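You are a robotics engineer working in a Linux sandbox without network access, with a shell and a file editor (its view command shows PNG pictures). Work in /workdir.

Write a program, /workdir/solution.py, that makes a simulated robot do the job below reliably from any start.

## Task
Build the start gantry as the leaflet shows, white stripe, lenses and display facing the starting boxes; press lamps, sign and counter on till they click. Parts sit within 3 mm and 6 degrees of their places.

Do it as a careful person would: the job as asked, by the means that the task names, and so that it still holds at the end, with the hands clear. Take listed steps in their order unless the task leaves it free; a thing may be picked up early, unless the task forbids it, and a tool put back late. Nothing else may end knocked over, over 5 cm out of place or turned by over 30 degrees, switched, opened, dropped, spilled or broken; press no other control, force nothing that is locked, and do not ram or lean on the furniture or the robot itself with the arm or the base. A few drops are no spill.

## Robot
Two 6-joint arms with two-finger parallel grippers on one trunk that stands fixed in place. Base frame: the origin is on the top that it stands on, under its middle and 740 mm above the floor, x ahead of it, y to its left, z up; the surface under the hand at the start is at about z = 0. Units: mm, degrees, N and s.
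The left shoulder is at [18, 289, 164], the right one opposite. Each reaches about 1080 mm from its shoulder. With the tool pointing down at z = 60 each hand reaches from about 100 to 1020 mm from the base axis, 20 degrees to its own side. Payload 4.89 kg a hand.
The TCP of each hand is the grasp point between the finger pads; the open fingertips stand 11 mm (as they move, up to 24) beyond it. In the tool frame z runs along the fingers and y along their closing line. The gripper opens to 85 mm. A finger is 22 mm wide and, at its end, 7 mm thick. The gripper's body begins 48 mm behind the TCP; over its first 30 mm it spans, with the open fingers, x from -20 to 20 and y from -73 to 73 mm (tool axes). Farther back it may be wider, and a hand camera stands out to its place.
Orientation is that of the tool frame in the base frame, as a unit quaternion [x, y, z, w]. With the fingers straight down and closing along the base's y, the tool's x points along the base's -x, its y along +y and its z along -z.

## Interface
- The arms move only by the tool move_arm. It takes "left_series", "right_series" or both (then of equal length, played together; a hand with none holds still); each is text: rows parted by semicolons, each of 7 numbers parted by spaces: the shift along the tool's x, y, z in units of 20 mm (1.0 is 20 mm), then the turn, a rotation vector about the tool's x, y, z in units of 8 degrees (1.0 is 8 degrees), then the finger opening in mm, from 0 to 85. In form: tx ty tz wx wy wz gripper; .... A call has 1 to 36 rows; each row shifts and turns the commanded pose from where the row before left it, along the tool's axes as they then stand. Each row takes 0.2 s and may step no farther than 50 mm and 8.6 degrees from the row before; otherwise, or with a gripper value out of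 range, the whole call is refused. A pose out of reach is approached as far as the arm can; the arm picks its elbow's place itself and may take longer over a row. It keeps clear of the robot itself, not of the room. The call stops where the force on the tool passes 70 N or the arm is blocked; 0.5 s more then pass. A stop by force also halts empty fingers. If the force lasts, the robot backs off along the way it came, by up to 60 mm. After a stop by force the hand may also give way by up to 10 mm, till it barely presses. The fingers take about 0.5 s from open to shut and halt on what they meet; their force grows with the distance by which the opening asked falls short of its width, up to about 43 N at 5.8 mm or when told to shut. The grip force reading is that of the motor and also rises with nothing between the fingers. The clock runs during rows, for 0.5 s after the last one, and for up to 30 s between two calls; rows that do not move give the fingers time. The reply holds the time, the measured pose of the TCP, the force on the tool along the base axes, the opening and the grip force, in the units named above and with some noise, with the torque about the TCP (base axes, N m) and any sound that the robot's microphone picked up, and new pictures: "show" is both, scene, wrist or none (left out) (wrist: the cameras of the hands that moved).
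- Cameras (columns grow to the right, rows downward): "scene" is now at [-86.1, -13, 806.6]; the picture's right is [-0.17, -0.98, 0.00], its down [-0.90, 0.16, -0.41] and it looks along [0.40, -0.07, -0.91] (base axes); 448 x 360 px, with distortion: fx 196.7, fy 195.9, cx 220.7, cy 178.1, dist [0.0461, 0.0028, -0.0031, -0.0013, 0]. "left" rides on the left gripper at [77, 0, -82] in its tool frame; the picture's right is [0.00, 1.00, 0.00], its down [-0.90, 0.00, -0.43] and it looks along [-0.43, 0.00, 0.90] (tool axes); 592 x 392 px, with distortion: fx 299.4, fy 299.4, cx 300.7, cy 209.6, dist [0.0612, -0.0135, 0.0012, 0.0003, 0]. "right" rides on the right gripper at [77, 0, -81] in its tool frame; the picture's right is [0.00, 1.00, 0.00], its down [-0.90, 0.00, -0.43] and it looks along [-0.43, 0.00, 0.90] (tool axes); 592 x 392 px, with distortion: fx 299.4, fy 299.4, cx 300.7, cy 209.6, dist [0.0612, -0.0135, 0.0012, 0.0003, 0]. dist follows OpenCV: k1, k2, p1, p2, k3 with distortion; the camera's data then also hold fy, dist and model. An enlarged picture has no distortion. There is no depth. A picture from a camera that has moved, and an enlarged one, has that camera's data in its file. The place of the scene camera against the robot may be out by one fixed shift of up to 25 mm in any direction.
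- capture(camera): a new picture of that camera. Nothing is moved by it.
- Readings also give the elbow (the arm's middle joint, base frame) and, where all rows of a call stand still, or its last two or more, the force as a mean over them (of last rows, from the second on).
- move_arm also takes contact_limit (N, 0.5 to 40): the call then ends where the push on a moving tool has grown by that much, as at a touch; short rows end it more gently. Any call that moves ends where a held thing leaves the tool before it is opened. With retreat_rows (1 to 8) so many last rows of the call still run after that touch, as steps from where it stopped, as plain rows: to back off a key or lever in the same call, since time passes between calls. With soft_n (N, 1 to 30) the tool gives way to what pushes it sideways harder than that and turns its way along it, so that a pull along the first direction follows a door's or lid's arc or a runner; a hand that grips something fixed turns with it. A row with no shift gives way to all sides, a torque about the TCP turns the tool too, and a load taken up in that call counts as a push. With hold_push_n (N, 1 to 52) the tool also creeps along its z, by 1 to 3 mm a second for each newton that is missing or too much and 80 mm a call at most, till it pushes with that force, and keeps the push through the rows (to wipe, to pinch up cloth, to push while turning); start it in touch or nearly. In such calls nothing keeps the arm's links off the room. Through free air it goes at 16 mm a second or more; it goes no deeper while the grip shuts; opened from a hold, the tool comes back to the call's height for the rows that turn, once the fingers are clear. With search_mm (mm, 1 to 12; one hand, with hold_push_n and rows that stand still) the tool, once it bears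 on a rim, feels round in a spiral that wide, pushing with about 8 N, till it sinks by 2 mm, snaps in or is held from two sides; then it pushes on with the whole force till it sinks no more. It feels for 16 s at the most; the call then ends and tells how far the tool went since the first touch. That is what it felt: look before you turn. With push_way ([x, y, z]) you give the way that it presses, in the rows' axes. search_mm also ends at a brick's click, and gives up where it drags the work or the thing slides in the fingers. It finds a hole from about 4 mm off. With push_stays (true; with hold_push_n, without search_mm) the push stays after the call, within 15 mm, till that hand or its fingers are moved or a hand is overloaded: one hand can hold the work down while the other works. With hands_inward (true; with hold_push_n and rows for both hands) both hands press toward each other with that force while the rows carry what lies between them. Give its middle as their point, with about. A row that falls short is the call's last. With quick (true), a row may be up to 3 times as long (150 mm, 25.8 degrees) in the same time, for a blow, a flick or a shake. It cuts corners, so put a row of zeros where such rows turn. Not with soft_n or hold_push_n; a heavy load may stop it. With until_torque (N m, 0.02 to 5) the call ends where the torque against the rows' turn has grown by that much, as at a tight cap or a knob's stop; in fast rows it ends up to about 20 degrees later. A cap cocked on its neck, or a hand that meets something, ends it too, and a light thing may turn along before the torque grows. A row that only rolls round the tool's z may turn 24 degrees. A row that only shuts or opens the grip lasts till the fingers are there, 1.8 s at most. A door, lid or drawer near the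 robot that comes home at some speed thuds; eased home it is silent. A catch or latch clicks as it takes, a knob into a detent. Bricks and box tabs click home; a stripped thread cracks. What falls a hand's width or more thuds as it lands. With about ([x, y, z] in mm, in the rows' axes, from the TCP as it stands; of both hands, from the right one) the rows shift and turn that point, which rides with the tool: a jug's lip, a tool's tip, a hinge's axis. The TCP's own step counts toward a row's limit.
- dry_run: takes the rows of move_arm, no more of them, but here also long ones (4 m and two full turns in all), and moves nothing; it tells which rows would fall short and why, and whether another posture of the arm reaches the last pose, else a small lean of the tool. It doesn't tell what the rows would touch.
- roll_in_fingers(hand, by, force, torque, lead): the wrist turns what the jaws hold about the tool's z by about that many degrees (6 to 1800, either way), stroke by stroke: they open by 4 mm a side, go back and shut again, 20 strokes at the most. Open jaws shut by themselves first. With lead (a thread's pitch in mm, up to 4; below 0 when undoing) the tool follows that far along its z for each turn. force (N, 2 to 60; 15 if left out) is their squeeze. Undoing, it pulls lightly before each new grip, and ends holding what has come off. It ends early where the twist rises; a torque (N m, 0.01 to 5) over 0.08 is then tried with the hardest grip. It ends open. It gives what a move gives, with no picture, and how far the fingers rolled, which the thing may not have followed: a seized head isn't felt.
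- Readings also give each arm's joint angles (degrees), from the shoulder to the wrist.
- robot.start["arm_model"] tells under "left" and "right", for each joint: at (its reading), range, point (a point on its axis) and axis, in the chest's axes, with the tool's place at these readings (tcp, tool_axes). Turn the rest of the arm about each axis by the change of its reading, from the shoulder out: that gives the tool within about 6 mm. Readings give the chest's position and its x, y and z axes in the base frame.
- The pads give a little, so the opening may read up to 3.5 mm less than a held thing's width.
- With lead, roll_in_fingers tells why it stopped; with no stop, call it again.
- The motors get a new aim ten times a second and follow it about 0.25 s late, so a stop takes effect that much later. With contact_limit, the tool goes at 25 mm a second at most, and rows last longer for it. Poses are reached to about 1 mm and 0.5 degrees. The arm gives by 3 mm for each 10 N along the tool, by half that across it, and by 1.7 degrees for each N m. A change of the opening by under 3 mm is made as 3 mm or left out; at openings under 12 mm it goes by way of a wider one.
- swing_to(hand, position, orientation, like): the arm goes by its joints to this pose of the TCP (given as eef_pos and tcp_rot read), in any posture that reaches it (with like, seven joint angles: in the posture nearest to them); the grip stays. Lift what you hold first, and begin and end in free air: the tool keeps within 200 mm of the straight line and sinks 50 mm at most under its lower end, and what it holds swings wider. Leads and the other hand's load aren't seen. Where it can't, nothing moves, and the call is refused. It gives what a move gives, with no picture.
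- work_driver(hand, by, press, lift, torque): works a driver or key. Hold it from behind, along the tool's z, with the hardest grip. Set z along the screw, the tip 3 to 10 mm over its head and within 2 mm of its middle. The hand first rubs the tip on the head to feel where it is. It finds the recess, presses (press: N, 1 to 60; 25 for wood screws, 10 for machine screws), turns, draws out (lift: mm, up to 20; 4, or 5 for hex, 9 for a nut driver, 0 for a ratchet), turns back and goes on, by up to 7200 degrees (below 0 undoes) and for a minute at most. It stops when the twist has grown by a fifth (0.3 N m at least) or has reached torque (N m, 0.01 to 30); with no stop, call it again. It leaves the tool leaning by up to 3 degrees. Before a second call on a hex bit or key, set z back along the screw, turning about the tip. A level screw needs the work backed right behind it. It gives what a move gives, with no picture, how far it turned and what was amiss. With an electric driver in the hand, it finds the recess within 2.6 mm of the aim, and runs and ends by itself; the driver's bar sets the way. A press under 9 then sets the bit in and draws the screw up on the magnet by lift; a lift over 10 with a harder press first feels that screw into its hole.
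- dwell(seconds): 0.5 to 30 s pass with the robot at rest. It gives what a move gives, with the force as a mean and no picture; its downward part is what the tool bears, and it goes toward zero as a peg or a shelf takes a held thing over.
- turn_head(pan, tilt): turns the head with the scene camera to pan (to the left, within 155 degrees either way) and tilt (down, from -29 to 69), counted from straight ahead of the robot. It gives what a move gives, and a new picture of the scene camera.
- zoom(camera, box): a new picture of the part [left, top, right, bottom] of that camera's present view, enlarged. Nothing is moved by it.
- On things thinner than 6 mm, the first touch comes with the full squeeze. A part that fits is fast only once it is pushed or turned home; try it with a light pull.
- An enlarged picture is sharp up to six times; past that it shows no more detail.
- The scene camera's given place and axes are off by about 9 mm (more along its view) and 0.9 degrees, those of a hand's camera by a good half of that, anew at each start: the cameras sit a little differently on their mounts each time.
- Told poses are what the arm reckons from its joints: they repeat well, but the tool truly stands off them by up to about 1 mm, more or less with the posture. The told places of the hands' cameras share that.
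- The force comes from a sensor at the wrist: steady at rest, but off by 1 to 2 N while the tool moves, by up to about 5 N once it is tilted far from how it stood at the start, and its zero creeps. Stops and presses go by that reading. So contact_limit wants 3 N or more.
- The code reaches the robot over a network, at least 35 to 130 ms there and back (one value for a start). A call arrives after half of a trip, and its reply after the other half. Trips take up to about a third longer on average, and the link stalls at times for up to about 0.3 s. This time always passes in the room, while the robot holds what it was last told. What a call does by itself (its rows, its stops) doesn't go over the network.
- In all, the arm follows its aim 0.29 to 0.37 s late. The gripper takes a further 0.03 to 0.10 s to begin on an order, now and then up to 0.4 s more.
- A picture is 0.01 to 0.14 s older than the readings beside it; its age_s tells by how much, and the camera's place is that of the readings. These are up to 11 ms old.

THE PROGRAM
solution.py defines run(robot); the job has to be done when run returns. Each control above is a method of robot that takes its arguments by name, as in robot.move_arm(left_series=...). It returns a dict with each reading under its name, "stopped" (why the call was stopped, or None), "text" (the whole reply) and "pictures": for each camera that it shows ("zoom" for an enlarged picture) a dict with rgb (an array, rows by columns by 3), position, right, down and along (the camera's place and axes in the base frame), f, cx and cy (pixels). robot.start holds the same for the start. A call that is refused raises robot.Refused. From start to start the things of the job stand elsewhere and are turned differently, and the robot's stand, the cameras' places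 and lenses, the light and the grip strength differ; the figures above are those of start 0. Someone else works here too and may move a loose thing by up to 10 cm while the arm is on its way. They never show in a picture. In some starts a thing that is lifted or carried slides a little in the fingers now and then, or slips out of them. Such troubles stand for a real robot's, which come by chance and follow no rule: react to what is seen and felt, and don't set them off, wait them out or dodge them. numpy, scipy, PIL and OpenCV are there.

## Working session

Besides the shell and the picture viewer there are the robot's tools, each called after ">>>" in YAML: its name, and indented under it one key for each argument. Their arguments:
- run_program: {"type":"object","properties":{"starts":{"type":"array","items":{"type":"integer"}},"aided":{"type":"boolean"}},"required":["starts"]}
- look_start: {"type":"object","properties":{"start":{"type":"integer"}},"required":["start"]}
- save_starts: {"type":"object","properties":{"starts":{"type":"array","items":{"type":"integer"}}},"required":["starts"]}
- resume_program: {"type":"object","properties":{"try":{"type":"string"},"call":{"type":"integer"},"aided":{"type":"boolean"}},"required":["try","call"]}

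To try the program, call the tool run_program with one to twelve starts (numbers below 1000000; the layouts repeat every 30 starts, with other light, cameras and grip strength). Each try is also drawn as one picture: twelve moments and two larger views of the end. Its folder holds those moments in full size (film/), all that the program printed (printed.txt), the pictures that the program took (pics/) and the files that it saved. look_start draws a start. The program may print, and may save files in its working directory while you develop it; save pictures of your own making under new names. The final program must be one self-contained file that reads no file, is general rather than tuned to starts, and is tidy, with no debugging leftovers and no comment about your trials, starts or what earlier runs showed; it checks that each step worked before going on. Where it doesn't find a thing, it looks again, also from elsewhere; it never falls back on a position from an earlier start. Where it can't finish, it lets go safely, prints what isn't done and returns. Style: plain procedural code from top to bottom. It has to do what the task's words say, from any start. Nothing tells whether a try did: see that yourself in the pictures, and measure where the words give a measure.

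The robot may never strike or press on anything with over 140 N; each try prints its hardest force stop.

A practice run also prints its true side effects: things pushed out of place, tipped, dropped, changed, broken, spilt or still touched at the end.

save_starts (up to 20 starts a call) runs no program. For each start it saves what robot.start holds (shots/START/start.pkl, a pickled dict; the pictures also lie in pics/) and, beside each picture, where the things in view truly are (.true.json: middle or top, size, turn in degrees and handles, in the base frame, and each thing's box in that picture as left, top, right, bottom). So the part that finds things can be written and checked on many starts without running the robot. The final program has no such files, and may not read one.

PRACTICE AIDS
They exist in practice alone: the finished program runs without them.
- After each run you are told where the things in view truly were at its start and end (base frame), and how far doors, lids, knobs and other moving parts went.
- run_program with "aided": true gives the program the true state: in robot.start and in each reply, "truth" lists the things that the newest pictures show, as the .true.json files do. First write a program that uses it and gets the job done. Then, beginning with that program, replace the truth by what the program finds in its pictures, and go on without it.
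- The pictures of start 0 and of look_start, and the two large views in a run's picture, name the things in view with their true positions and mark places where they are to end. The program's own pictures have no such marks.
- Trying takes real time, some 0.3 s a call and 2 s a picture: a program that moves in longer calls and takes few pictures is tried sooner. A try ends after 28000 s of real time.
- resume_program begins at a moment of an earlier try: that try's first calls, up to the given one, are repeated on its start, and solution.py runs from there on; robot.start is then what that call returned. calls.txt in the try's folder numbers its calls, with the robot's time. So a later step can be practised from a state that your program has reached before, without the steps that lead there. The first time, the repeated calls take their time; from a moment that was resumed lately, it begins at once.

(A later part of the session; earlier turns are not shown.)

```bash
cd /workdir; cat src/10_geom.py src/20_kit.py src/30_edges.py
```

```text
import functools
import itertools

import cv2
import numpy as np
from scipy.optimize import least_squares
from scipy.spatial.transform import Rotation


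# ---------------------------------------------------------------- frames

def turn(axis, degrees):
    """Rotation matrix about "x", "y" or "z"."""
    c, s = np.cos(np.radians(degrees)), np.sin(np.radians(degrees))
    return np.array({"x": [[1, 0, 0], [0, c, -s], [0, s, c]], "y": [[c, 0, s], [0, 1, 0], [-s, 0, c]],
                     "z": [[c, -s, 0], [s, c, 0], [0, 0, 1]]}[axis], float)


def frame(place=(0, 0, 0), axes=np.eye(3)):
    T = np.eye(4)
    T[:3, :3], T[:3, 3] = axes, place
    return T


def nudge(six):
    """Frame from a shift (mm) and a rotation vector (degrees)."""
    return frame(six[:3], cv2.Rodrigues(np.radians(np.array(six[3:], float)))[0])


def inverse(T):
    return frame(-T[:3, :3].T @ T[:3, 3], T[:3, :3].T)


def carry(T, points):
    return np.asarray(points, float) @ T[:3, :3].T + T[:3, 3]


def shifted(T, shift):
    return frame(T[:3, 3] + shift, T[:3, :3])


def rotation_vector(R):
    return np.degrees(Rotation.from_matrix(R).as_rotvec())


def unit(v):
    return v / (np.linalg.norm(v, axis=-1, keepdims=True) + 1e-12)


def wrap(degrees):
    return (degrees + 180) % 360 - 180


# ---------------------------------------------------------------- shapes

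def oblong(width, depth, x=0.0, y=0.0):
    return np.array([[-1, -1], [1, -1], [1, 1], [-1, 1]]) * [width / 2, depth / 2] + [x, y]


def disc(width, x=0.0, y=0.0):
    a = np.linspace(0, 2 * np.pi, 20, endpoint=False)
    return np.c_[np.cos(a), np.sin(a)] * width / 2 * 1.006 + [x, y]


def solid(outline, low, high, colour, top=None, rounding=0.0, place=np.eye(4), rims=(True, True)):
    """Convex piece between an outline at height low and the same, or top, at height high."""
    n = len(outline)
    corners = carry(place, np.vstack([np.c_[outline, np.full(n, low)],
                                      np.c_[outline if top is None else top, np.full(n, high)]]))
    faces = [[i, (i + 1) % n, (i + 1) % n + n, i + n] for i in range(n)]
    faces += [list(range(n - 1, -1, -1)), list(range(n, 2 * n))]
    normals = unit(np.array([np.cross(corners[f[1]] - corners[f[0]], corners[f[2]] - corners[f[1]]) for f in faces]))
    edges = []
    for i in range(n):
        j = (i + 1) % n
        edges.append([*corners[i], *corners[i + n], *normals[i], *normals[i - 1], rounding, n > 8])
        if rims[0]:
            edges.append([*corners[i], *corners[j], *normals[i], *normals[n], rounding, False])
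        if rims[1]:
            edges.append([*corners[i + n], *corners[j + n], *normals[i], *normals[n + 1], rounding, False])
    offsets = np.array([normal @ corners[f[0]] for normal, f in zip(normals, faces)])
    return {"corners": corners, "faces": faces, "normals": normals, "offsets": offsets, "edges": edges,
            "colour": colour}


def patch(outline, height, colour, place=np.eye(4)):
    """Flat mark on a face: a print, or the mouth of a socket."""
    corners = carry(place, np.c_[outline, np.full(len(outline), height)])
    normal = place[:3, 2]
    edges = [[*a, *b, *normal, *normal, 0, False] for a, b in zip(corners, np.roll(corners, -1, 0))]
    return {"corners": corners, "normal": normal, "edges": edges, "colour": colour}


def skin_points(solids, spacing):
    """Points along the edges and over the side faces of solids."""
    points = []
    for s in solids:
        for face in s["faces"]:
            if len(face) == 4:
                a, b, c, d = s["corners"][face]
                u, v = (np.linspace(0, 1, int(np.linalg.norm(e) / spacing) + 2) for e in (b - a, d - a))
                u, v = u[:, None, None], v[None, :, None]
                points.append(((1 - v) * (a + u * (b - a)) + v * (d + u * (c - d))).reshape(-1, 3))
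    return np.unique(np.vstack(points).round(2), axis=0)


def shape(solids, patches=()):
    corners = np.vstack([s["corners"] for s in solids])
    return {"solids": solids, "patches": list(patches), "corners": corners,
            "low": corners.min(0), "high": corners.max(0),
            "edges": np.array([e for s in solids + list(patches) for e in s["edges"]], float)}


def peg(outline, low, high, chamfer):
    """Upright peg with a chamfered head."""
    middle = outline.mean(0)
    if len(outline) > 4:
        head = middle + (outline - middle) * (1 - chamfer / np.linalg.norm(outline[0] - middle))
    else:
        head = outline - chamfer * np.sign(outline - middle)
    return [solid(outline, low, high - chamfer, "grey"),
            solid(outline, high - chamfer, high, "grey", top=head, rims=(False, True))]


TOP = frame()
FRONT = frame(axes=turn("x", 90))
BACK = frame(axes=turn("z", 180) @ turn("x", 90))
UNDER = frame(axes=turn("x", 180))


# ---------------------------------------------------------------- the kit
# A part's frame: x to the right, z up, origin in the middle of its underside; its front faces -y.

MAT, PLATE_TOP = 2.0, 14.0


def plate_shape():
    solids = [solid(oblong(300, 120), -12, 0, "black", rounding=2)]
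    patches = [patch(oblong(7.16, 7.12, (i - 11.5) * 7.16, 27.8 + (j - 1) * 7.12), 0, "white")
               for i in range(24) for j in range(3) if (i + j) % 2 == 0]
    for s in (-1, 1):
        solids += peg(oblong(14, 14, s * 128, 28), 0, 22, 2.5) + peg(disc(9, s * 128, -36), 0, 20, 2)
        solids += peg(disc(6, s * 98, 32), 0, 8, 1.5) + peg(disc(6, s * 98, -32), 0, 8, 1.5)
        patches += [patch(oblong(2, 29, s * x, -20.6), 0, "white") for x in (17.7, 65.1)]
        patches += [patch(oblong(47.4, 2, s * 41.4, -6), 0, "white")]
    return shape(solids, patches)


def barrier_shape():
    solids = []
    for k, (a, b) in enumerate(itertools.pairwise([-50, -24, -8, 8, 24, 50])):
        foot, ridge = oblong(20, b - a, 0, (a + b) / 2), oblong(12, b - a, 0, (a + b) / 2)
        colour = "white" if k % 2 else "red"
        solids += [solid(foot, 0, 9, colour), solid(foot, 9, 14.5, colour, top=ridge, rims=(False, False)),
                   solid(ridge, 14.5, 30, colour, rims=(False, True))]
    return shape(solids)


def tyre_shape():
    solids = [solid(disc(26), 0, 10.3, "black", rounding=1.5), solid(disc(26), 19.7, 30, "black", rounding=1.5),
              solid(disc(25.5), 10.3, 19.7, "white", rims=(False, False))]
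    return shape(solids, [patch(disc(9.6), 30, "black"), patch(disc(9.6), 0, "black", UNDER)])


def tower_shape():
    solids = [solid(oblong(24, 24), 0, 26, "grey", rounding=0.8), solid(oblong(24, 24), 115, 120, "grey", rounding=0.8),
              solid(oblong(23, 23), 26, 115, "lattice", rounding=1.8, rims=(False, False))]
    return shape(solids + peg(oblong(12, 12), 120, 136, 2.5))


def beam_shape():
    solids = [solid(oblong(280, 24), 0, 20, "blue")] + peg(oblong(30, 8, 85), 20, 27, 1.5)
    for x in (-102, -68, -34, 0, 34):
        solids += peg(oblong(8, 8, x), 20, 27, 1.5)
    patches = [patch(oblong(12.5, 12.5, x), h, "hole", side) for x in (-128, 128) for h, side in ((20, TOP), (0, UNDER))]
    return shape(solids, patches + [patch(oblong(220, 12, 0, 10), 12, "white", FRONT)])


def lamp_shape(colour):
    solids = [solid(oblong(24, 18), 0, 27, colour, rounding=1),
              solid(disc(21, 0, 15), 9, 13, "black", place=FRONT, rims=(False, True))]
    return shape(solids, [patch(oblong(9, 9), 0, "hole", UNDER), patch(disc(16, 0, 15), 13, colour, FRONT)])


def sign_shape():
    solids = [solid(oblong(54, 16), 0, 13, "white", rounding=1),
              solid(oblong(54, 4), 13, 45, "white", rounding=0.5, rims=(False, True))]
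    patches = [patch(oblong(7.43, 7.24, (i - 3) * 7.43, 29.4 + (j - 1.5) * 7.24), 2, "black", side)
               for i in range(7) for j in range(4) if (i + j) % 2 == 0 for side in (FRONT, BACK)]
    return shape(solids, patches + [patch(oblong(9, 9, x), 0, "hole", UNDER) for x in (-17, 17)])


def counter_shape():
    patches = [patch(oblong(30.5, 9), 0, "hole", UNDER), patch(oblong(48, 22, 0, 18), 9, "hole", FRONT)]
    return shape([solid(oblong(54, 18), 0, 32, "purple", rounding=1)], patches)


PLATE = plate_shape()


# ---------------------------------------------------------------- pictures and edge fitting

def project(view, points):
    """Pixels and depths of base-frame points."""
    q = (points - view["pose"][:3, 3]) @ view["pose"][:3, :3]
    depth = np.maximum(q[..., 2], 1e-3)
    return q[..., :2] / depth[..., None] * view["f"] + view["centre"], q[..., 2]


def sample(image, pixels, border=cv2.BORDER_REPLICATE):
    pixels = np.clip(pixels, -1e4, 1e4).astype(np.float32)
    return cv2.remap(image, pixels[..., 0], pixels[..., 1], cv2.INTER_LINEAR, borderMode=border)


def inside(view, pixels, margin=0):
    rows, columns = view["rgb"].shape[:2]
    return ((pixels >= margin) & (pixels <= np.array([columns, rows]) - 1 - margin)).all(-1)


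def hidden(points, eye, solids, skin):
    """Which points have one of the convex solids between them and the eye."""
    out = np.zeros(len(points), bool)
    for s in solids:
        a = points @ s["normals"].T - s["offsets"] + skin
        b = s["normals"] @ eye - s["offsets"] + skin
        t = a / np.where(np.abs(a - b) < 1e-9, 1e-9, a - b)
        enter = np.where((a > 0) & (b <= 0), t, 0).max(1)
        leave = np.where((a <= 0) & (b > 0), t, 1).min(1)
        out |= (enter < leave) & ~((a > 0) & (b > 0)).any(1)
    return out


def edge_places(edges, share, eye):
    """Points along edges as the eye sees them, with the edges' rounding."""
    points = edges[:, 0:3] + share[:, None] * (edges[:, 3:6] - edges[:, 0:3])
    n1, n2, radius = edges[:, 6:9], edges[:, 9:12], edges[:, 12:13]
    ray = unit(eye - points)
    c1, c2 = (n1 * ray).sum(1), (n2 * ray).sum(1)
    outline = c1 * c2 < 0
    across = unit(n1 * np.abs(c2)[:, None] + n2 * np.abs(c1)[:, None])
    axis = (n1 + n2) / (1 + (n1 * n2).sum(1, keepdims=True))
    points = points + radius * (np.where(outline[:, None], across, unit(n1 + n2)) - axis)
    crease = (np.minimum(c1, c2) > 0.12) & (edges[:, 13] == 0)
    return points, outline | crease


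def match_edges(view, model, T, reach, others=()):
    """Find the picture's edges within reach (mm) of the visible edges of a model that stands at T.

    others lists (model, frame) of what may stand in front. Gives None where too little is in view.
    """
    eye = carry(inverse(T), view["pose"][:3, 3])
    edges = model["edges"]
    scale = view["f"] / np.linalg.norm(eye - (model["low"] + model["high"]) / 2)
    ends = project(view, carry(T, edges[:, :6].reshape(-1, 2, 3)))[0]
    count = np.clip(np.round(np.linalg.norm(ends[:, 0] - ends[:, 1], axis=1) / 5), 1, 150).astype(int)
    which = np.repeat(np.arange(len(edges)), count)
    share = (np.arange(len(which)) - np.repeat(np.cumsum(count) - count, count) + 0.5) / count[which]
    points, shown = edge_places(edges[which], share, eye)
    pixels, depth = project(view, carry(T, points))
    keep = np.flatnonzero(shown & (depth > 20) & inside(view, pixels, 4))
    keep = keep[~hidden(points[keep], eye, model["solids"], 0.6)]
    for other, place in list(others) + view["hand"]:
        to_other = inverse(place) @ T
        keep = keep[~hidden(carry(to_other, points[keep]), carry(to_other, eye), other["solids"], -0.7)]
    if len(keep) < 12:
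        return None
    which, share, points, pixels = which[keep], share[keep], points[keep], pixels[keep]
    ahead = points + 0.2 * unit(edges[which, 3:6] - edges[which, 0:3])
    along = unit(project(view, carry(T, ahead))[0] - pixels)
    normal = along[:, ::-1] * [1, -1]
    span = max(2.5, reach * scale)
    steps = np.arange(-np.ceil(span) - 1, np.ceil(span) + 1.1, 1.0)
    line = pixels[:, None] + steps[None, :, None] * normal[:, None]
    gx, gy = sample(view["gx"], line), sample(view["gy"], line)
    cross = np.linalg.norm(gx * normal[:, None, :1] + gy * normal[:, None, 1:], axis=2)
    slant = np.linalg.norm(gx * along[:, None, :1] + gy * along[:, None, 1:], axis=2)
    middle = cross[:, 1:-1]
    peak = (middle >= cross[:, :-2]) & (middle > cross[:, 2:]) & (middle > 1.5 * slant[:, 1:-1])
    worth = peak * (middle > view["grain"]) * np.sqrt(middle) * np.exp(-(steps[1:-1] / span) ** 2)
    best = worth.argmax(1)
    rows = np.arange(len(best))
    a, b, c = cross[rows, best], cross[rows, best + 1], cross[rows, best + 2]
    offset = steps[best + 1] + np.clip(0.5 * (a - c) / np.minimum(a - 2 * b + c, -1e-6), -0.5, 0.5)
    weight = (worth[rows, best] > 0) * np.sqrt(np.clip(b / (6 * view["grain"]), 0, 1))
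    return {"view": view, "points": points, "which": which, "share": share, "normal": normal, "weight": weight,
            "found": pixels + offset[:, None] * normal, "scale": scale}


def edge_misses(match, T, view=None):
    """Distances (mm) of the model's edges at T from the edges that were found."""
    pixels = project(view or match["view"], carry(T, match["points"]))[0]
    return ((pixels - match["found"]) * match["normal"]).sum(1) / match["scale"]


def add_gradients(view):
    smooth = cv2.GaussianBlur(np.sqrt(view["rgb"].astype(np.float32) + 10) * 22, (0, 0), 1.0)
    view["gx"] = cv2.Sobel(smooth, cv2.CV_32F, 1, 0, scale=1 / 8)
    view["gy"] = cv2.Sobel(smooth, cv2.CV_32F, 0, 1, scale=1 / 8)
    view["grain"] = max(1.2, 3.0 * float(np.percentile(np.linalg.norm(view["gx"][::3, ::3], axis=2), 40)))
```

```bash
cd /workdir; cat src/40_arm.py src/50_move.py
```

```text
# ---------------------------------------------------------------- the robot's own shape

DOWN = np.diag([-1.0, 1.0, -1.0])
SIDE = {"left": -1, "right": 1}
LENS = frame([77, 0, -82], np.array([[0, 1, 0], [-0.902, 0, -0.431], [-0.431, 0, 0.902]]).T)
MAST = [solid(disc(102)[::2], 0, 45, "grey"), solid(oblong(180, 54, -21), 45, 103, "black"),
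        solid(oblong(36, 36), 103, 850, "black", top=oblong(60, 60, -140))]


def fingertip(opening):
    """How far the fingertips stand beyond the TCP at this opening."""
    return np.sqrt(57.2 ** 2 - (opening / 2 - 5.3) ** 2) - 32.7


@functools.cache
def gripper(opening):
    """Shape of the hand in the tool frame, with points spread over its skin."""
    tip, half = fingertip(opening), opening / 2
    wide = max(half + 31, 67)
    solids = [solid(oblong(40, 84), -105, -48, "black"), solid(disc(78)[::2], -200, -104, "black"),
              solid(oblong(26, 36, -41), -122, -83, "black"), solid(oblong(66, 28, 68), -122, -86, "black")]
    for s in (-1, 1):
        solids += [solid(oblong(22, 7, 0, s * (half + 3.5)), tip - 38, tip, "black"),
                   solid(oblong(17, 6, 0, s * (half + 10)), tip - 38, tip - 6, "black"),
                   solid(oblong(38, wide - 8, 0, s * (wide + 8) / 2), tip - 96, tip - 38, "black",
                         top=oblong(32, 30, 0, s * (half + 15)))]
    model = shape(solids)
    model["skin"] = skin_points(solids, 16)
    return model


def arm_pose(hand, tools):
    """Joint angles, leeway (degrees) and links (capsules) of an arm with its elbow up, for tool frames."""
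    s, z, up = SIDE[hand], tools[:, :3, 2], np.array([0, 0, 1.0])
    foot = np.array([60, -420 * s, 0.0]) + 0 * z
    wrist = tools[:, :3, 3] - 242 * z
    out = wrist - foot
    radius = np.sqrt(np.maximum(out[:, 0] ** 2 + out[:, 1] ** 2 - 134 ** 2, 1))
    heading = np.arctan2(out[:, 1], out[:, 0]) - np.arctan2(s * 134, radius)
    ahead = np.c_[np.cos(heading), np.sin(heading), 0 * heading]
    left = np.c_[-np.sin(heading), np.cos(heading), 0 * heading]
    link = unit(np.cross(z, left))
    x, h = radius - 100 * (link * ahead).sum(1), wrist[:, 2] - 100 * link[:, 2] - 164
    bend = np.arccos(np.clip((x * x + h * h - 425 ** 2 - 392 ** 2) / (2 * 425 * 392), -1, 1))
    lean = np.arctan2(x, h) - np.arctan2(392 * np.sin(bend), 425 + 392 * np.cos(bend))
    roll = np.arctan2((tools[:, :3, 1] * link).sum(1), (tools[:, :3, 1] * np.cross(link, z)).sum(1))
    joints = np.degrees(np.c_[heading, lean, bend, lean + bend + np.arctan2(link[:, 2], (link * ahead).sum(1)),
                              np.arccos(np.clip((z * left).sum(1), -1, 1)), roll])
    leeway = np.minimum(joints - [-150, -75, 14, -55, 18, -171], [150, 105, 160, 260, 162, 171] - joints).min(1)
    leeway = np.minimum(leeway, (radius - 90) / 3)
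    side, shoulder = s * left, foot + 164 * up
    elbow = shoulder + 425 * (np.sin(lean)[:, None] * ahead + np.cos(lean)[:, None] * up)
    second = wrist - 100 * link
    first = second - 127 * side
    links = [(foot + 10 * up, foot + 40 * up, 76), (foot + 64 * up, foot + 180 * up, 60),
             (shoulder + 38 * side, shoulder + 150 * side, 60), (shoulder + 138 * side, elbow + 138 * side, 52),
             (elbow + 27 * side, elbow + 147 * side, 57), (elbow + 7 * side, first, 40),
             (first - 20 * side, second - 7 * side, 42), (second - 10 * link, wrist + 10 * link, 42),
             (wrist - 20 * z, wrist + 70 * z, 42)]
    return joints, leeway, links


def tool_at(hand, joints):
    """Tool frame for the joint angles that arm_pose gives."""
    heading, lean, bend, pitch, swing, roll = joints
    s, plane = SIDE[hand], turn("z", heading)
    link = plane @ turn("y", lean + bend - pitch)
    wrist = plane @ (turn("y", lean) @ [0, 0, 425] + turn("y", lean + bend) @ [0, 0, 392] + [0, s * 134, 164])
    axes = link @ turn("x", 90 - swing) @ DOWN @ turn("z", roll)
    return frame(wrist + [60, -420 * s, 0] + 100 * link[:, 0] + 242 * axes[:, 2], axes)


def capsule_gap(points, a, b, radius):
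    """Distances of points (poses, points, 3) from a capsule, which may differ from pose to pose."""
    a, b = np.reshape(a, (-1, 1, 3)), np.reshape(b, (-1, 1, 3))
    share = np.clip(((points - a) * (b - a)).sum(2) / ((b - a) ** 2).sum(2), 0, 1)
    return np.linalg.norm(points - a - share[..., None] * (b - a), axis=2) - radius


def link_balls(links):
    """Centres and radii of balls that fill these links."""
    centres, radii = [], []
    for a, b, radius in links:
        count = int(np.linalg.norm(a[0] - b[0]) / 35) + 2
        centres.append(a[:, None] + np.linspace(0, 1, count)[:, None] * (b - a)[:, None])
        radii += [radius] * count
    return np.concatenate(centres, 1), np.array(radii)


# ---------------------------------------------------------------- free space and moves

def placed(solids, T):
    """Solids moved to T, as far as a check for room needs them."""
    out = []
    for s in solids:
        normals = s["normals"] @ T[:3, :3].T
        out.append({"corners": carry(T, s["corners"]), "normals": normals, "offsets": s["offsets"] + normals @ T[:3, 3]})
    return out


def obstacles(job, without=()):
    """Convex solids round all that is known to stand on the table."""
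    solids = MAST + job["room"]
    if job["plate"] is not None:
        solids = solids + placed(PLATE["solids"], job["plate"])
    for part in job["parts"]:
        if part["pose"] is not None and not part["hand"] and not any(part is other for other in without):
            solids = solids + placed(part["kind"]["bulk"], part["pose"])
    return solids


def room_left(job, hand, tools, opening, solids, load=None):
    """Least room (mm) that the arm has to spare over these tool frames; below 0 it would come too near."""
    tools = np.array(tools).reshape(-1, 4, 4)
    _, leeway, links = arm_pose(hand, tools)
    if leeway.min() < 0:
        return leeway.min()
    skin = gripper(round(opening))["skin"]
    pad = np.clip(2 - 0.07 * (skin[:, 2] + 10), 2, 8)
    if load is not None:
        skin, pad = np.vstack([skin, load]), np.r_[pad, np.zeros(len(load))]
    points = np.einsum("nij,kj->nki", tools[:, :3, :3], skin) + tools[:, None, :3, 3]
    room = (points[..., 2] - MAT - pad + 0.5).min()
    room = min([room] + [capsule_gap(points, *link).min() - 20 for link in links[:4] + links[5:6]])
    if room < 0:
        return room
    centres, radii = link_balls(links[2:])
    points, pad = np.concatenate([points, centres], 1), np.r_[pad, radii + 8]
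    other = "left" if hand == "right" else "right"
    for a, b, radius in arm_pose(other, job["aim"][other][None])[2] + [hand_capsule(job["aim"][other])]:
        room = min(room, (capsule_gap(points, a, b, radius) - pad).min() - 28)
    points, pad = points.reshape(-1, 3), np.tile(pad, len(tools))
    for s in solids:
        near = (np.abs(points - s["corners"].mean(0)) < np.ptp(s["corners"], axis=0) + 30 + pad[:, None]).all(1)
        if near.any():
            room = min(room, ((points[near] @ s["normals"].T - s["offsets"]).max(1) - pad[near]).min())
    return min(room, 30)


def hand_capsule(tool):
    return carry(tool, [15, 0, -120]), carry(tool, [0, 0, -45]), 85


def line(start, end, step):
    """Frames from start (left out) to end, at most step mm and 7 degrees apart."""
    spin = rotation_vector(start[:3, :3].T @ end[:3, :3])
    count = int(max(np.linalg.norm(end[:3, 3] - start[:3, 3]) / step, np.linalg.norm(spin) / 7)) + 1
    return [frame(start[:3, 3] + k / count * (end[:3, 3] - start[:3, 3]),
                  start[:3, :3] @ nudge([0, 0, 0, *spin * k / count])[:3, :3]) for k in range(1, count + 1)]


def sweep(hand, start, end):
    """Frames from start to end with all joints turning evenly, which keeps the wrist within its range."""
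    a, b = arm_pose(hand, np.array([start, end]))[0]
    count = int(np.abs(b - a).max() / 7) + 1
    while True:
        frames = [start] + [tool_at(hand, a + (b - a) * k / count) for k in range(1, count)] + [end]
        if count > 150 or all(len(line(p, q, 42)) == 1 for p, q in itertools.pairwise(frames)):
            return frames[1:]
        count += 1 + count // 8


def route(job, hand, start, end, opening, solids, load=None):
    """Frames of a clear way up from start, across, and down to end; None if there is none."""
    def raised(T, height):
        return shifted(T, [0, 0, max(0, height - T[2, 3])])

    def outward(T, height):
        out = unit(T[:2, 3] - [60, -420 * SIDE[hand]])
        return raised(shifted(T, [*out * 120, 0]), height)

    lowest = min(start[2, 3], end[2, 3])
    for rise, fall in ((raised, raised), (raised, outward), (outward, raised), (outward, outward)):
        for height in [lowest] + [h for h in (100, 140, 190, 240, 300, 370) if h > lowest]:
            a, b = rise(start, height), fall(end, height)
            across = sweep(hand, a, b)
            spare = min(8, room_left(job, hand, [a, b], opening, solids, load) - 1)
            if spare < 0 or room_left(job, hand, across, opening, solids, load) < spare:
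                continue
            up, down = line(start, a, 30), line(b, end, 30)
            if room_left(job, hand, up[1:] + [a, b] + down, opening, solids, load) >= 0:
                return up + [a] + across + [b] + down
    return None


def tool_frame(reading, hand):
    return frame(reading[hand + "_eef_pos"], Rotation.from_quat(reading[hand + "_tcp_rot"]).as_matrix())


def rows_text(start, frames, opening):
    rows = []
    for a, b in itertools.pairwise([start] + list(frames)):
        step = inverse(a) @ b
        rows.append(" ".join(f"{v:.4f}" for v in [*step[:3, 3] / 20, *rotation_vector(step[:3, :3]) / 8, opening]))
    return "; ".join(rows)


def follow(job, hand, frames, opening=None, **options):
    """Play frames as rows. True if the tool arrived at the last one."""
    if opening is not None:
        job["opening"][hand] = opening
    for first in range(0, len(frames), 36):
        piece = frames[first:first + 36]
        rows = rows_text(job["aim"][hand], piece, job["opening"][hand])
        job["reading"] = job["robot"].move_arm(**{hand + "_series": rows}, **options)
        job["heard"] += job["reading"]["text"]
        tool = tool_frame(job["reading"], hand)
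        miss = inverse(piece[-1]) @ tool
        off, askew = np.linalg.norm(miss[:3, 3]), rotation_vector(miss[:3, :3])
        if job["reading"]["stopped"] or off > 1.5 or np.linalg.norm(askew) > 1:
            job["aim"][hand] = tool
            if job["reading"]["stopped"] or off > 5 or np.linalg.norm(askew) > 3:
                return False
        else:
            job["aim"][hand] = piece[-1] @ nudge(0.3 * np.r_[miss[:3, 3], askew])
    return True


def glide(job, hand, end, step=20, opening=None, **options):
    """Straight move."""
    return follow(job, hand, line(job["aim"][hand], end, step), opening, **options)


def set_fingers(job, hand, opening):
    follow(job, hand, [job["aim"][hand]], opening)
    return job["reading"][hand + "_grip_width"]


def held_by(job, hand):
    return next((part for part in job["parts"] if part["hand"] == hand), None)


def travel(job, hand, end, opening=None):
    """Go to a tool frame by a clear way, with what the hand holds. True if it got there."""
    part = held_by(job, hand)
    load = None if part is None else carry(part["in_hand"], part["kind"]["skin"])
    width = part["grip"]["width"] if part else job["opening"][hand] if opening is None else opening
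    frames = route(job, hand, job["aim"][hand], end, width, obstacles(job), load)
    return frames is not None and follow(job, hand, frames + [end], None if part else width)


def downward(place, yaw=0.0, tilt=0.0):
    """Tool frame with the fingers down, its camera looking toward yaw, leaning that way by tilt."""
    return frame(place, turn("z", yaw) @ turn("y", -tilt) @ DOWN)


def facing(target, distance, yaw, slope):
    """Tool frame whose camera looks at target toward yaw, slope degrees off the vertical."""
    tool = downward([0, 0, 0], yaw, slope - 25.5)
    return shifted(tool, np.array(target) - carry(tool @ LENS, [0, 0, distance]))


def rest_frames(hand):
    s = SIDE[hand]
    return [downward(place, -s * yaw) for place, yaw in (([330, -s * 720, 360], 50), ([420, -s * 520, 380], 20))]


def park(job, hand):
    """Move an arm aside, out of the other one's way."""
    frames = rest_frames(hand)
    return (any(np.linalg.norm(job["aim"][hand][:3, 3] - T[:3, 3]) < 10 for T in frames)
            or any(travel(job, hand, T) for T in frames))


def use_hand(job, hand):
    park(job, "left" if hand == "right" else "right")
```

```bash
cd /workdir; cat src/60_see.py dev/t_survey.py dev/meas.py dev/mont.py; cat shots/0/*/*scene*.true.json 2>/dev/null | head -100; ls shots/0 shots/0/*
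```

```text
# ---------------------------------------------------------------- taking pictures, calibration

def look(job, hand, points=None, margin=0.0):
    """Picture of a hand's camera: the whole view, or enlarged round these points. None if they are out of view."""
    tool = tool_frame(job["reading"], hand)
    if points is None:
        shot = job["robot"].capture(camera=hand)["pictures"][hand]
        matrix = np.array([[shot["f"], 0, shot["cx"] - 0.5], [0, shot.get("fy", shot["f"]), shot["cy"] - 0.5], [0, 0, 1]])
        even = np.array([[shot["f"], 0, shot["cx"] - 0.5], [0, shot["f"], shot["cy"] - 0.5], [0, 0, 1]])
        rgb = cv2.undistort(shot["rgb"], matrix, np.array(shot.get("dist", np.zeros(5))), None, even)
    else:
        whole = job["robot"].start["pictures"][hand]
        size = np.array(whole["rgb"].shape[1::-1])
        wide = {"pose": tool @ job["mount"][hand] @ job["error"][hand], "f": whole["f"],
                "centre": np.array([whole["cx"], whole["cy"]])}
        pixels, depth = project(wide, np.array(points, float))
        pixels = np.clip(pixels, 0, size)
        if depth.min() < 10 or np.ptp(pixels, axis=0).min() < 2:
            return None
        share = np.clip(((np.ptp(pixels, axis=0) + 2 * margin * whole["f"] / depth.mean()) / size).max(), 1 / 6, 0.98)
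        corner = np.clip((pixels.min(0) + pixels.max(0) - share * size) / 2, 0, size * (1 - share))
        box = [int(v) for v in (*corner, *(corner + share * size))]
        shot = job["robot"].zoom(camera=hand, box=box)["pictures"]["zoom"]
        rgb = shot["rgb"]
    axes = Rotation.from_matrix(np.array([shot["right"], shot["down"], shot["along"]]).T).as_matrix()
    told = frame(shot["position"], axes)
    view = {"rgb": rgb, "f": shot["f"], "centre": np.array([shot["cx"], shot["cy"]]) - 0.5, "told": told,
            "pose": told @ job["error"][hand], "tool": told @ inverse(job["mount"][hand]), "camera": hand,
            "read": tool, "gains": job["gains"][hand]}
    view["hand"] = [(gripper(round(job["reading"][hand + "_grip_width"])), view["tool"])]
    add_gradients(view)
    return view


def from_above(view, image, xs, ys, height, border=cv2.BORDER_CONSTANT):
    """An image of a view laid onto a level plane; rows go with xs, columns with ys."""
    x, y = np.meshgrid(xs, ys, indexing="ij")
    pixels, depth = project(view, np.stack([x, y, np.full(x.shape, height)], -1))
    return sample(image, np.where(depth[..., None] > 10, pixels, -9), border)


def fit(views, model, T, spread, reaches, others=(), pivot=None):
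    """Refine the frame of a model by its edges in views.

    spread is how far the frame may be off, in mm and degrees along the axes of pivot (by default the base's,
    about the model's middle). Gives the frame, the share of edges found, and the last matches.
    """
    if pivot is None:
        pivot = frame(carry(T, (model["low"] + model["high"]) / 2))
    rest, spread, x, matches = inverse(pivot) @ T, np.array(spread, float), np.zeros(6), []

    def misses(x):
        moved = pivot @ nudge(x) @ rest
        return np.concatenate([edge_misses(m, moved) for m in matches])

    for reach in reaches:
        moved = pivot @ nudge(x) @ rest
        matches = [m for m in (match_edges(v, model, moved, reach, others) for v in views) if m]
        if not matches:
            return T, 0.0, []
        weight = np.concatenate([m["weight"] * min(1, m["scale"] / 4) for m in matches])
        miss = misses(x)
        slope = np.array([misses(x + 0.01 * e) - miss for e in np.eye(6)]).T / 0.01
        step = np.zeros(6)
        for _ in range(6):
            w = weight ** 2 / (1 + ((miss + slope @ step) / (0.35 * reach)) ** 2) ** 2
            step = -np.linalg.solve((slope.T * w) @ slope + np.diag(spread ** -2), (slope.T * w) @ miss + x / spread ** 2)
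        x = x + step
    moved = pivot @ nudge(x) @ rest
    for m in matches:
        m["hit"] = (m["weight"] > 0) & (np.abs(edge_misses(m, moved)) < max(0.5, 1.2 / m["scale"]))
    return moved, float(np.concatenate([m["hit"] for m in matches]).mean()), matches


def spot_plate(view, near=None):
    """Rough frame of the start plate by its print, and how well that matches."""
    middle, half = (view["pose"][:2, 3], 480) if near is None else (near[:2, 3], 190)
    xs, ys = (np.arange(c - half, c + half, 1.5) for c in middle)
    grey = cv2.cvtColor(view["rgb"], cv2.COLOR_RGB2GRAY).astype(np.float32)
    grey = from_above(view, cv2.GaussianBlur(grey, (0, 0), 0.7), xs, ys, PLATE_TOP, cv2.BORDER_REPLICATE)
    facing_now = 0 if near is None else np.degrees(np.arctan2(near[1, 0], near[0, 0]))
    best = (-1, None)
    for yaw in np.arange(0, 360, 3) if near is None else facing_now + np.arange(-2, 3, 2):
        for scale in (1,) if near is None else (0.96, 0.98, 1, 1.02, 1.04):
            marks = [(np.c_[oblong(190, 90, 0, 0), np.zeros(4)], 60)] + [(p["corners"], 220) for p in PLATE["patches"]]
            marks.insert(1, (np.c_[oblong(172, 21.4, 0, 27.8), np.zeros(4)], 25))
            marks = [((c @ turn("z", yaw).T)[:, :2] * scale / 1.5, shade) for c, shade in marks]
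            reach = np.abs(marks[0][0]).max(0).astype(int)
            pattern = np.full(4 * (2 * reach + 1), 60, np.uint8)
            for corners, shade in marks:
                cv2.fillConvexPoly(pattern, np.round(((corners + reach) * 4 + 1.5)[:, ::-1]).astype(np.int32), shade)
            pattern = cv2.GaussianBlur(cv2.resize(pattern, None, fx=0.25, fy=0.25, interpolation=cv2.INTER_AREA), (0, 0), 0.8)
            likeness = cv2.matchTemplate(grey, pattern.astype(np.float32), cv2.TM_CCOEFF_NORMED)
            i, j = np.unravel_index(likeness.argmax(), likeness.shape)
            if likeness[i, j] > best[0]:
                place = np.array([xs[i + reach[0]], ys[j + reach[1]], PLATE_TOP])
                place = view["pose"][:3, 3] + (place - view["pose"][:3, 3]) / scale
                best = (likeness[i, j], frame(place, turn("z", yaw)))
    return best


def find_plate(job):
    """Look for the start plate from high up, from several places if need be."""
    use_hand(job, "right")
    for x, y, yaw in ((330, -230, 0), (380, 50, 20), (400, -480, -10), (300, -230, 60)):
        if not travel(job, "right", facing([x, y, 0], 480, yaw, 0)):
            continue
        likeness, rough = spot_plate(look(job, "right"))
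        view = look(job, "right", carry(rough, PLATE["corners"]), 15) if likeness > 0.3 else None
        if view:
            T, found, _ = fit([view], PLATE, spot_plate(view, rough)[1], [9, 9, 9, 1, 1, 3], (3, 2, 1.2, 1))
            if found > 0.5:
                job["plate"] = frame([*T[:2, 3], PLATE_TOP], turn("z", np.degrees(np.arctan2(T[1, 0], T[0, 0]))))
                return
    raise RuntimeError("the start plate was not found")


def calibrate(job, hand):
    """Find how a hand's camera sits on its mount, and its colour cast, from several views of the plate."""
    use_hand(job, hand)
    s, matches, first = SIDE[hand], [], not job["calibrated"]
    wanted = [(470, 20, 5), (290, 110, 10), (300, 60, 35), (280, 0, -15), (290, -70, 10), (330, -30, -25), (380, 130, -20)]
    for distance, yaw, slope in wanted:
        if len(matches) == (6 if first else 3):
            break
        if not any(travel(job, hand, facing(job["plate"][:3, 3], distance + more, s * yaw, slope)) for more in (0, 50, 100)):
            continue
        view = look(job, hand, carry(job["plate"], np.c_[oblong(270, 100), np.zeros(4)]), 10)
        _, found, match = fit([view], PLATE, spot_plate(view, job["plate"])[1], [9, 9, 9, 1, 1, 3], (3, 2, 1.2, 0.8))
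        if found > 0.5:
            matches += match
    if len(matches) < (4 if first else 2):
        raise RuntimeError(f"the {hand} camera could not be calibrated")

    def misses(x):
        plate = frame(job["plate"][:3, 3] + x[6:9], turn("z", x[9]) @ job["plate"][:3, :3])
        out = [edge_misses(m, plate, {**m["view"], "pose": m["view"]["told"] @ nudge(x[:6])})
               * m["hit"] * np.sqrt(30 / m["hit"].sum()) for m in matches]
        return np.concatenate(out + [x / ([8] * 3 + [1] * 3 + ([30, 30, 0.3, 10] if first else [0.01] * 4))])

    x = least_squares(misses, np.zeros(10)).x
    job["error"][hand] = nudge(x[:6])
    job["plate"] = frame(job["plate"][:3, 3] + x[6:9], turn("z", x[9]) @ job["plate"][:3, :3])
    mounts = [inverse(job["mount"][hand]) @ inverse(m["view"]["read"]) @ m["view"]["told"] for m in matches]
    job["mount"][hand] = job["mount"][hand] @ nudge(np.median([[*T[:3, 3], *rotation_vector(T[:3, :3])] for T in mounts], 0))
    squares = carry(job["plate"], [p["corners"].mean(0) for p in PLATE["patches"][:36]])
    whites = [sample(m["view"]["rgb"], project({**m["view"], "pose": m["view"]["told"] @ nudge(x[:6])}, squares)[0][None])[0]
              for m in matches]
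    white = np.median(np.vstack(whites), 0)
    job["gains"][hand] = white.mean() / white
    job["calibrated"].append(hand)
    print("DBG cal", hand, len(matches), x.round(2), white, job["plate"][:3, 3].round(2), np.sqrt((misses(x)[:-10] ** 2).sum() / 30 / len(matches)).round(3))


def new_job(robot):
    hands = ("left", "right")
    job = {"robot": robot, "reading": robot.start, "heard": "", "plate": None, "parts": [], "calibrated": [], "mount": {},
           "aim": {hand: tool_frame(robot.start, hand) for hand in hands}, "opening": dict.fromkeys(hands, 85),
           "error": dict.fromkeys(hands, np.eye(4)), "gains": dict.fromkeys(hands, np.ones(3)),
           "room": [solid(oblong(900, 2400, 600), -10, 145, "grey")]}
    for hand in hands:
        shot = robot.start["pictures"][hand]
        axes = Rotation.from_matrix(np.array([shot["right"], shot["down"], shot["along"]]).T).as_matrix()
        job["mount"][hand] = inverse(job["aim"][hand]) @ frame(shot["position"], axes)
    return job

import pickle,time
def run(robot):
    t=time.time()
    job=new_job(robot)
    for hand in ("left","right"):
        T=job["aim"][hand]
        glide(job,hand,shifted(T,[0,0,max(0,370-T[2,3])]),40)
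    find_plate(job)
    calibrate(job,"right")
    views=[]
    px,py=job["plate"][:2,3]
    for dx,dy in ((-100,220),(130,220),(130,-200),(-80,-200),(-100,0)):
        ok=travel(job,"right",facing([px+dx,py+dy,0],420,0,0))
        print(dx,dy,ok,job["reading"]["stopped"])
        if ok:
            v=look(job,"right"); views.append({k:a for k,a in v.items() if k not in("gx","gy")})
    pickle.dump({"views":views,"plate":job["plate"],"truth":job["reading"].get("truth")},open("survey.pkl","wb"))
    print(time.time()-t)
import pickle,glob,sys
exec(open('src/10_geom.py').read()); exec(open('src/30_edges.py').read())
from PIL import Image
def load(f,d,o=0):
    z=pickle.load(open(f,'rb'))
    told=frame(z['position'],np.array([z['right'],z['down'],z['along']]).T)
    v={'rgb':z['rgb'],'told':told,'pose':told@nudge(d),'f':z['f'],'c0':np.array([z['cx'],z['cy']]),'centre':np.array([z['cx'],z['cy']])+o,'hand':[]}
    add_gradients(v); return v
def draw(v,m,T,sc=2):
    im=cv2.resize(v['rgb'],None,fx=sc,fy=sc,interpolation=cv2.INTER_CUBIC)
    k=match_edges(v,m,T,1)
    if k:
        for u,w in zip(project(v,carry(T,k['points']))[0],k['weight']):
            cv2.circle(im,tuple(np.round((u+.5)*sc-.5).astype(int).tolist()),1,(255,0,255) if w>0 else (0,255,255),-1)
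    return im
def measure(build,par,views,T0,free=(0,1,5),reach=(3,2,1,.7,.5),cal=None,fix=()):
    names=[k for k in par if k not in fix]; x=np.r_[[par[k] for k in names],np.zeros(len(free))]
    if cal is not None: x=np.r_[x,cal]
    n=len(names)
    def un(x):
        s=np.zeros(6); s[list(free)]=x[n:n+len(free)]
        T=frame(T0[:3,3]+s[:3],nudge(s)[:3,:3]@T0[:3,:3])
        if cal is not None:
            for v in views: v['pose']=v['told']@nudge(x[-8:-2]); v['centre']=v['c0']+x[-2:]
        return build(**{**par,**dict(zip(names,x[:n]))}),T
    x0=x.copy()
    for r in reach:
        m,T=un(x); M=[k for k in (match_edges(v,m,T,r) for v in views) if k]
        def f(x):
            m,T=un(x); out=[]
            for k in M:
                k['points']=edge_places(m['edges'][k['which']],k['share'],carry(inverse(T),k['view']['pose'][:3,3]))[0]
                out.append(edge_misses(k,T)*k['weight'])
            return np.r_[np.concatenate(out),(x-x0)*.03]
        x=least_squares(f,x,loss='cauchy',f_scale=r/4,max_nfev=12).x
    m,T=un(x)
    print({k:round(float(a),2) for k,a in zip(names,x)},np.round(T[:3,3],2),np.round(rotation_vector(T[:3,:3]),2),'med',np.round(np.median(np.abs(f(x))),3))
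    if cal is not None: print('cal',np.round(x[-8:],2))
    return m,T,x
def sheet(ims,cols=2):
    while len(ims)%cols: ims.append(ims[0]*0)
    Image.fromarray(np.vstack([np.hstack(ims[i:i+cols]) for i in range(0,len(ims),cols)])).save('/tmp/a.png')
import sys
from PIL import Image, ImageDraw
import os
cols=int(sys.argv[1]); sc=float(sys.argv[2]); fs=sys.argv[3:]
ims=[Image.open(f).convert('RGB') for f in fs]
ims=[i.resize((int(i.width*sc),int(i.height*sc)),Image.LANCZOS) for i in ims]
w=max(i.width for i in ims); h=max(i.height for i in ims)
W=Image.new('RGB',(w*cols,h*((len(ims)+cols-1)//cols)))
for k,i in enumerate(ims):
    ImageDraw.Draw(i).text((2,2),os.path.basename(fs[k])[:-4],fill=(255,255,0)); W.paste(i,(w*(k%cols),h*(k//cols)))
W.save('/tmp/a.png')
{"time_s": 0.0, "things": [{"name": "striped barrier", "centre": [587.0, 94.0, 15.0], "size": [20.0, 100.0, 30.0], "yaw": -142.0, "tilt": 0, "foot_top_z": [0.0, 30.0], "box": [164, 115, 182, 133]}, {"name": "tyre stack", "centre": [435.0, 18.0, 17.0], "size": [26.0, 26.0, 30.0], "yaw": -164.0, "tilt": 0, "foot_top_z": [2.0, 32.0], "box": [190, 143, 196, 151]}, {"name": "lattice tower", "centre": [392.0, 99.0, 70.0], "size": [24.0, 24.0, 136.0], "yaw": -69.0, "tilt": 0, "foot_top_z": [2.0, 138.0], "box": [166, 141, 180, 163]}, {"name": "striped barrier", "centre": [470.0, -168.0, 17.0], "size": [20.0, 100.0, 30.0], "yaw": 19.0, "tilt": 0, "foot_top_z": [2.0, 32.0], "box": [221, 128, 241, 142]}, {"name": "tyre stack", "centre": [457.0, -297.0, 17.0], "size": [26.0, 26.0, 30.0], "yaw": 177.0, "tilt": 0, "foot_top_z": [2.0, 32.0], "box": [255, 129, 261, 137]}, {"name": "lattice tower", "centre": [482.0, -373.0, 70.0], "size": [24.0, 24.0, 136.0], "yaw": -118.0, "tilt": 0, "foot_top_z": [2.0, 138.0], "box": [269, 107,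 282, 130]}, {"name": "blue gantry beam", "centre": [156.0, -200.0, 15.0], "size": [280.0, 24.0, 27.0], "yaw": -37.0, "tilt": 1, "foot_top_z": [0.0, 30.0], "box": [237, 167, 269, 229]}, {"name": "red start lamp", "centre": [233.0, 66.0, 13.0], "size": [24.0, 22.0, 27.0], "yaw": -54.0, "tilt": 90, "foot_top_z": [2.0, 24.0], "box": [183, 185, 192, 194]}, {"name": "yellow start lamp", "centre": [239.0, -32.0, 13.0], "size": [24.0, 22.0, 27.0], "yaw": -4.0, "tilt": 90, "foot_top_z": [2.0, 24.0], "box": [207, 180, 214, 188]}, {"name": "green start lamp", "centre": [474.0, -84.0, 13.0], "size": [24.0, 22.0, 27.0], "yaw": -170.0, "tilt": 90, "foot_top_z": [2.0, 24.0], "box": [210, 134, 217, 141]}, {"name": "chequered sign", "centre": [402.0, -395.0, 8.0], "size": [54.0, 16.0, 45.0], "yaw": -96.0, "tilt": 101, "foot_top_z": [-4.0, 20.0], "box": [274, 135, 288, 145]}, {"name": "purple lap counter", "centre": [475.0, -440.0, 11.0], "size": [54.0, 18.0, 32.0], "yaw": -170.0, "tilt": 90, "foot_top_z": [2.0, 20.0], "box": [280, 120, 292, 133]}, {"name": "gantry leaflet", "centre": [664.0, -184.0, 133.0], "size": [420.0, 193.0, 265.0], "yaw": -91.0, "tilt": 0, "foot_top_z": [0.0, 265.0], "box": [172, 39, 276, 126]}, {"name": "teal body shell", "centre": [359.0, 290.0, 24.0], "size": [62.0, 156.0, 44.0], "yaw": -93.0, "tilt": 0, "foot_top_z": [2.0, 46.0], "box": [122, 153, 141, 189]}, {"name": "start plate", "centre": [365.0, -175.0, 19.0], "size": [300.0, 120.0, 34.0], "yaw": -90.0, "tilt": 0, "foot_top_z": [2.0, 36.0], "box": [202, 138, 273, 172]}, {"name": "red top deck", "centre": [445.0, 400.0, 14.0], "size": [16.0, 56.0, 2.0], "yaw": -90.0, "tilt": 0, "foot_top_z": [13.0, 16.0], "box": [103, 153, 108, 164]}]}shots/0/start.pkl

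shots/0:
pics
start.pkl

shots/0/pics:
000_left.json
000_left.png
000_left.true.json
000_right.json
000_right.png
000_right.true.json
000_scene.json
000_scene.png
000_scene.true.json
```

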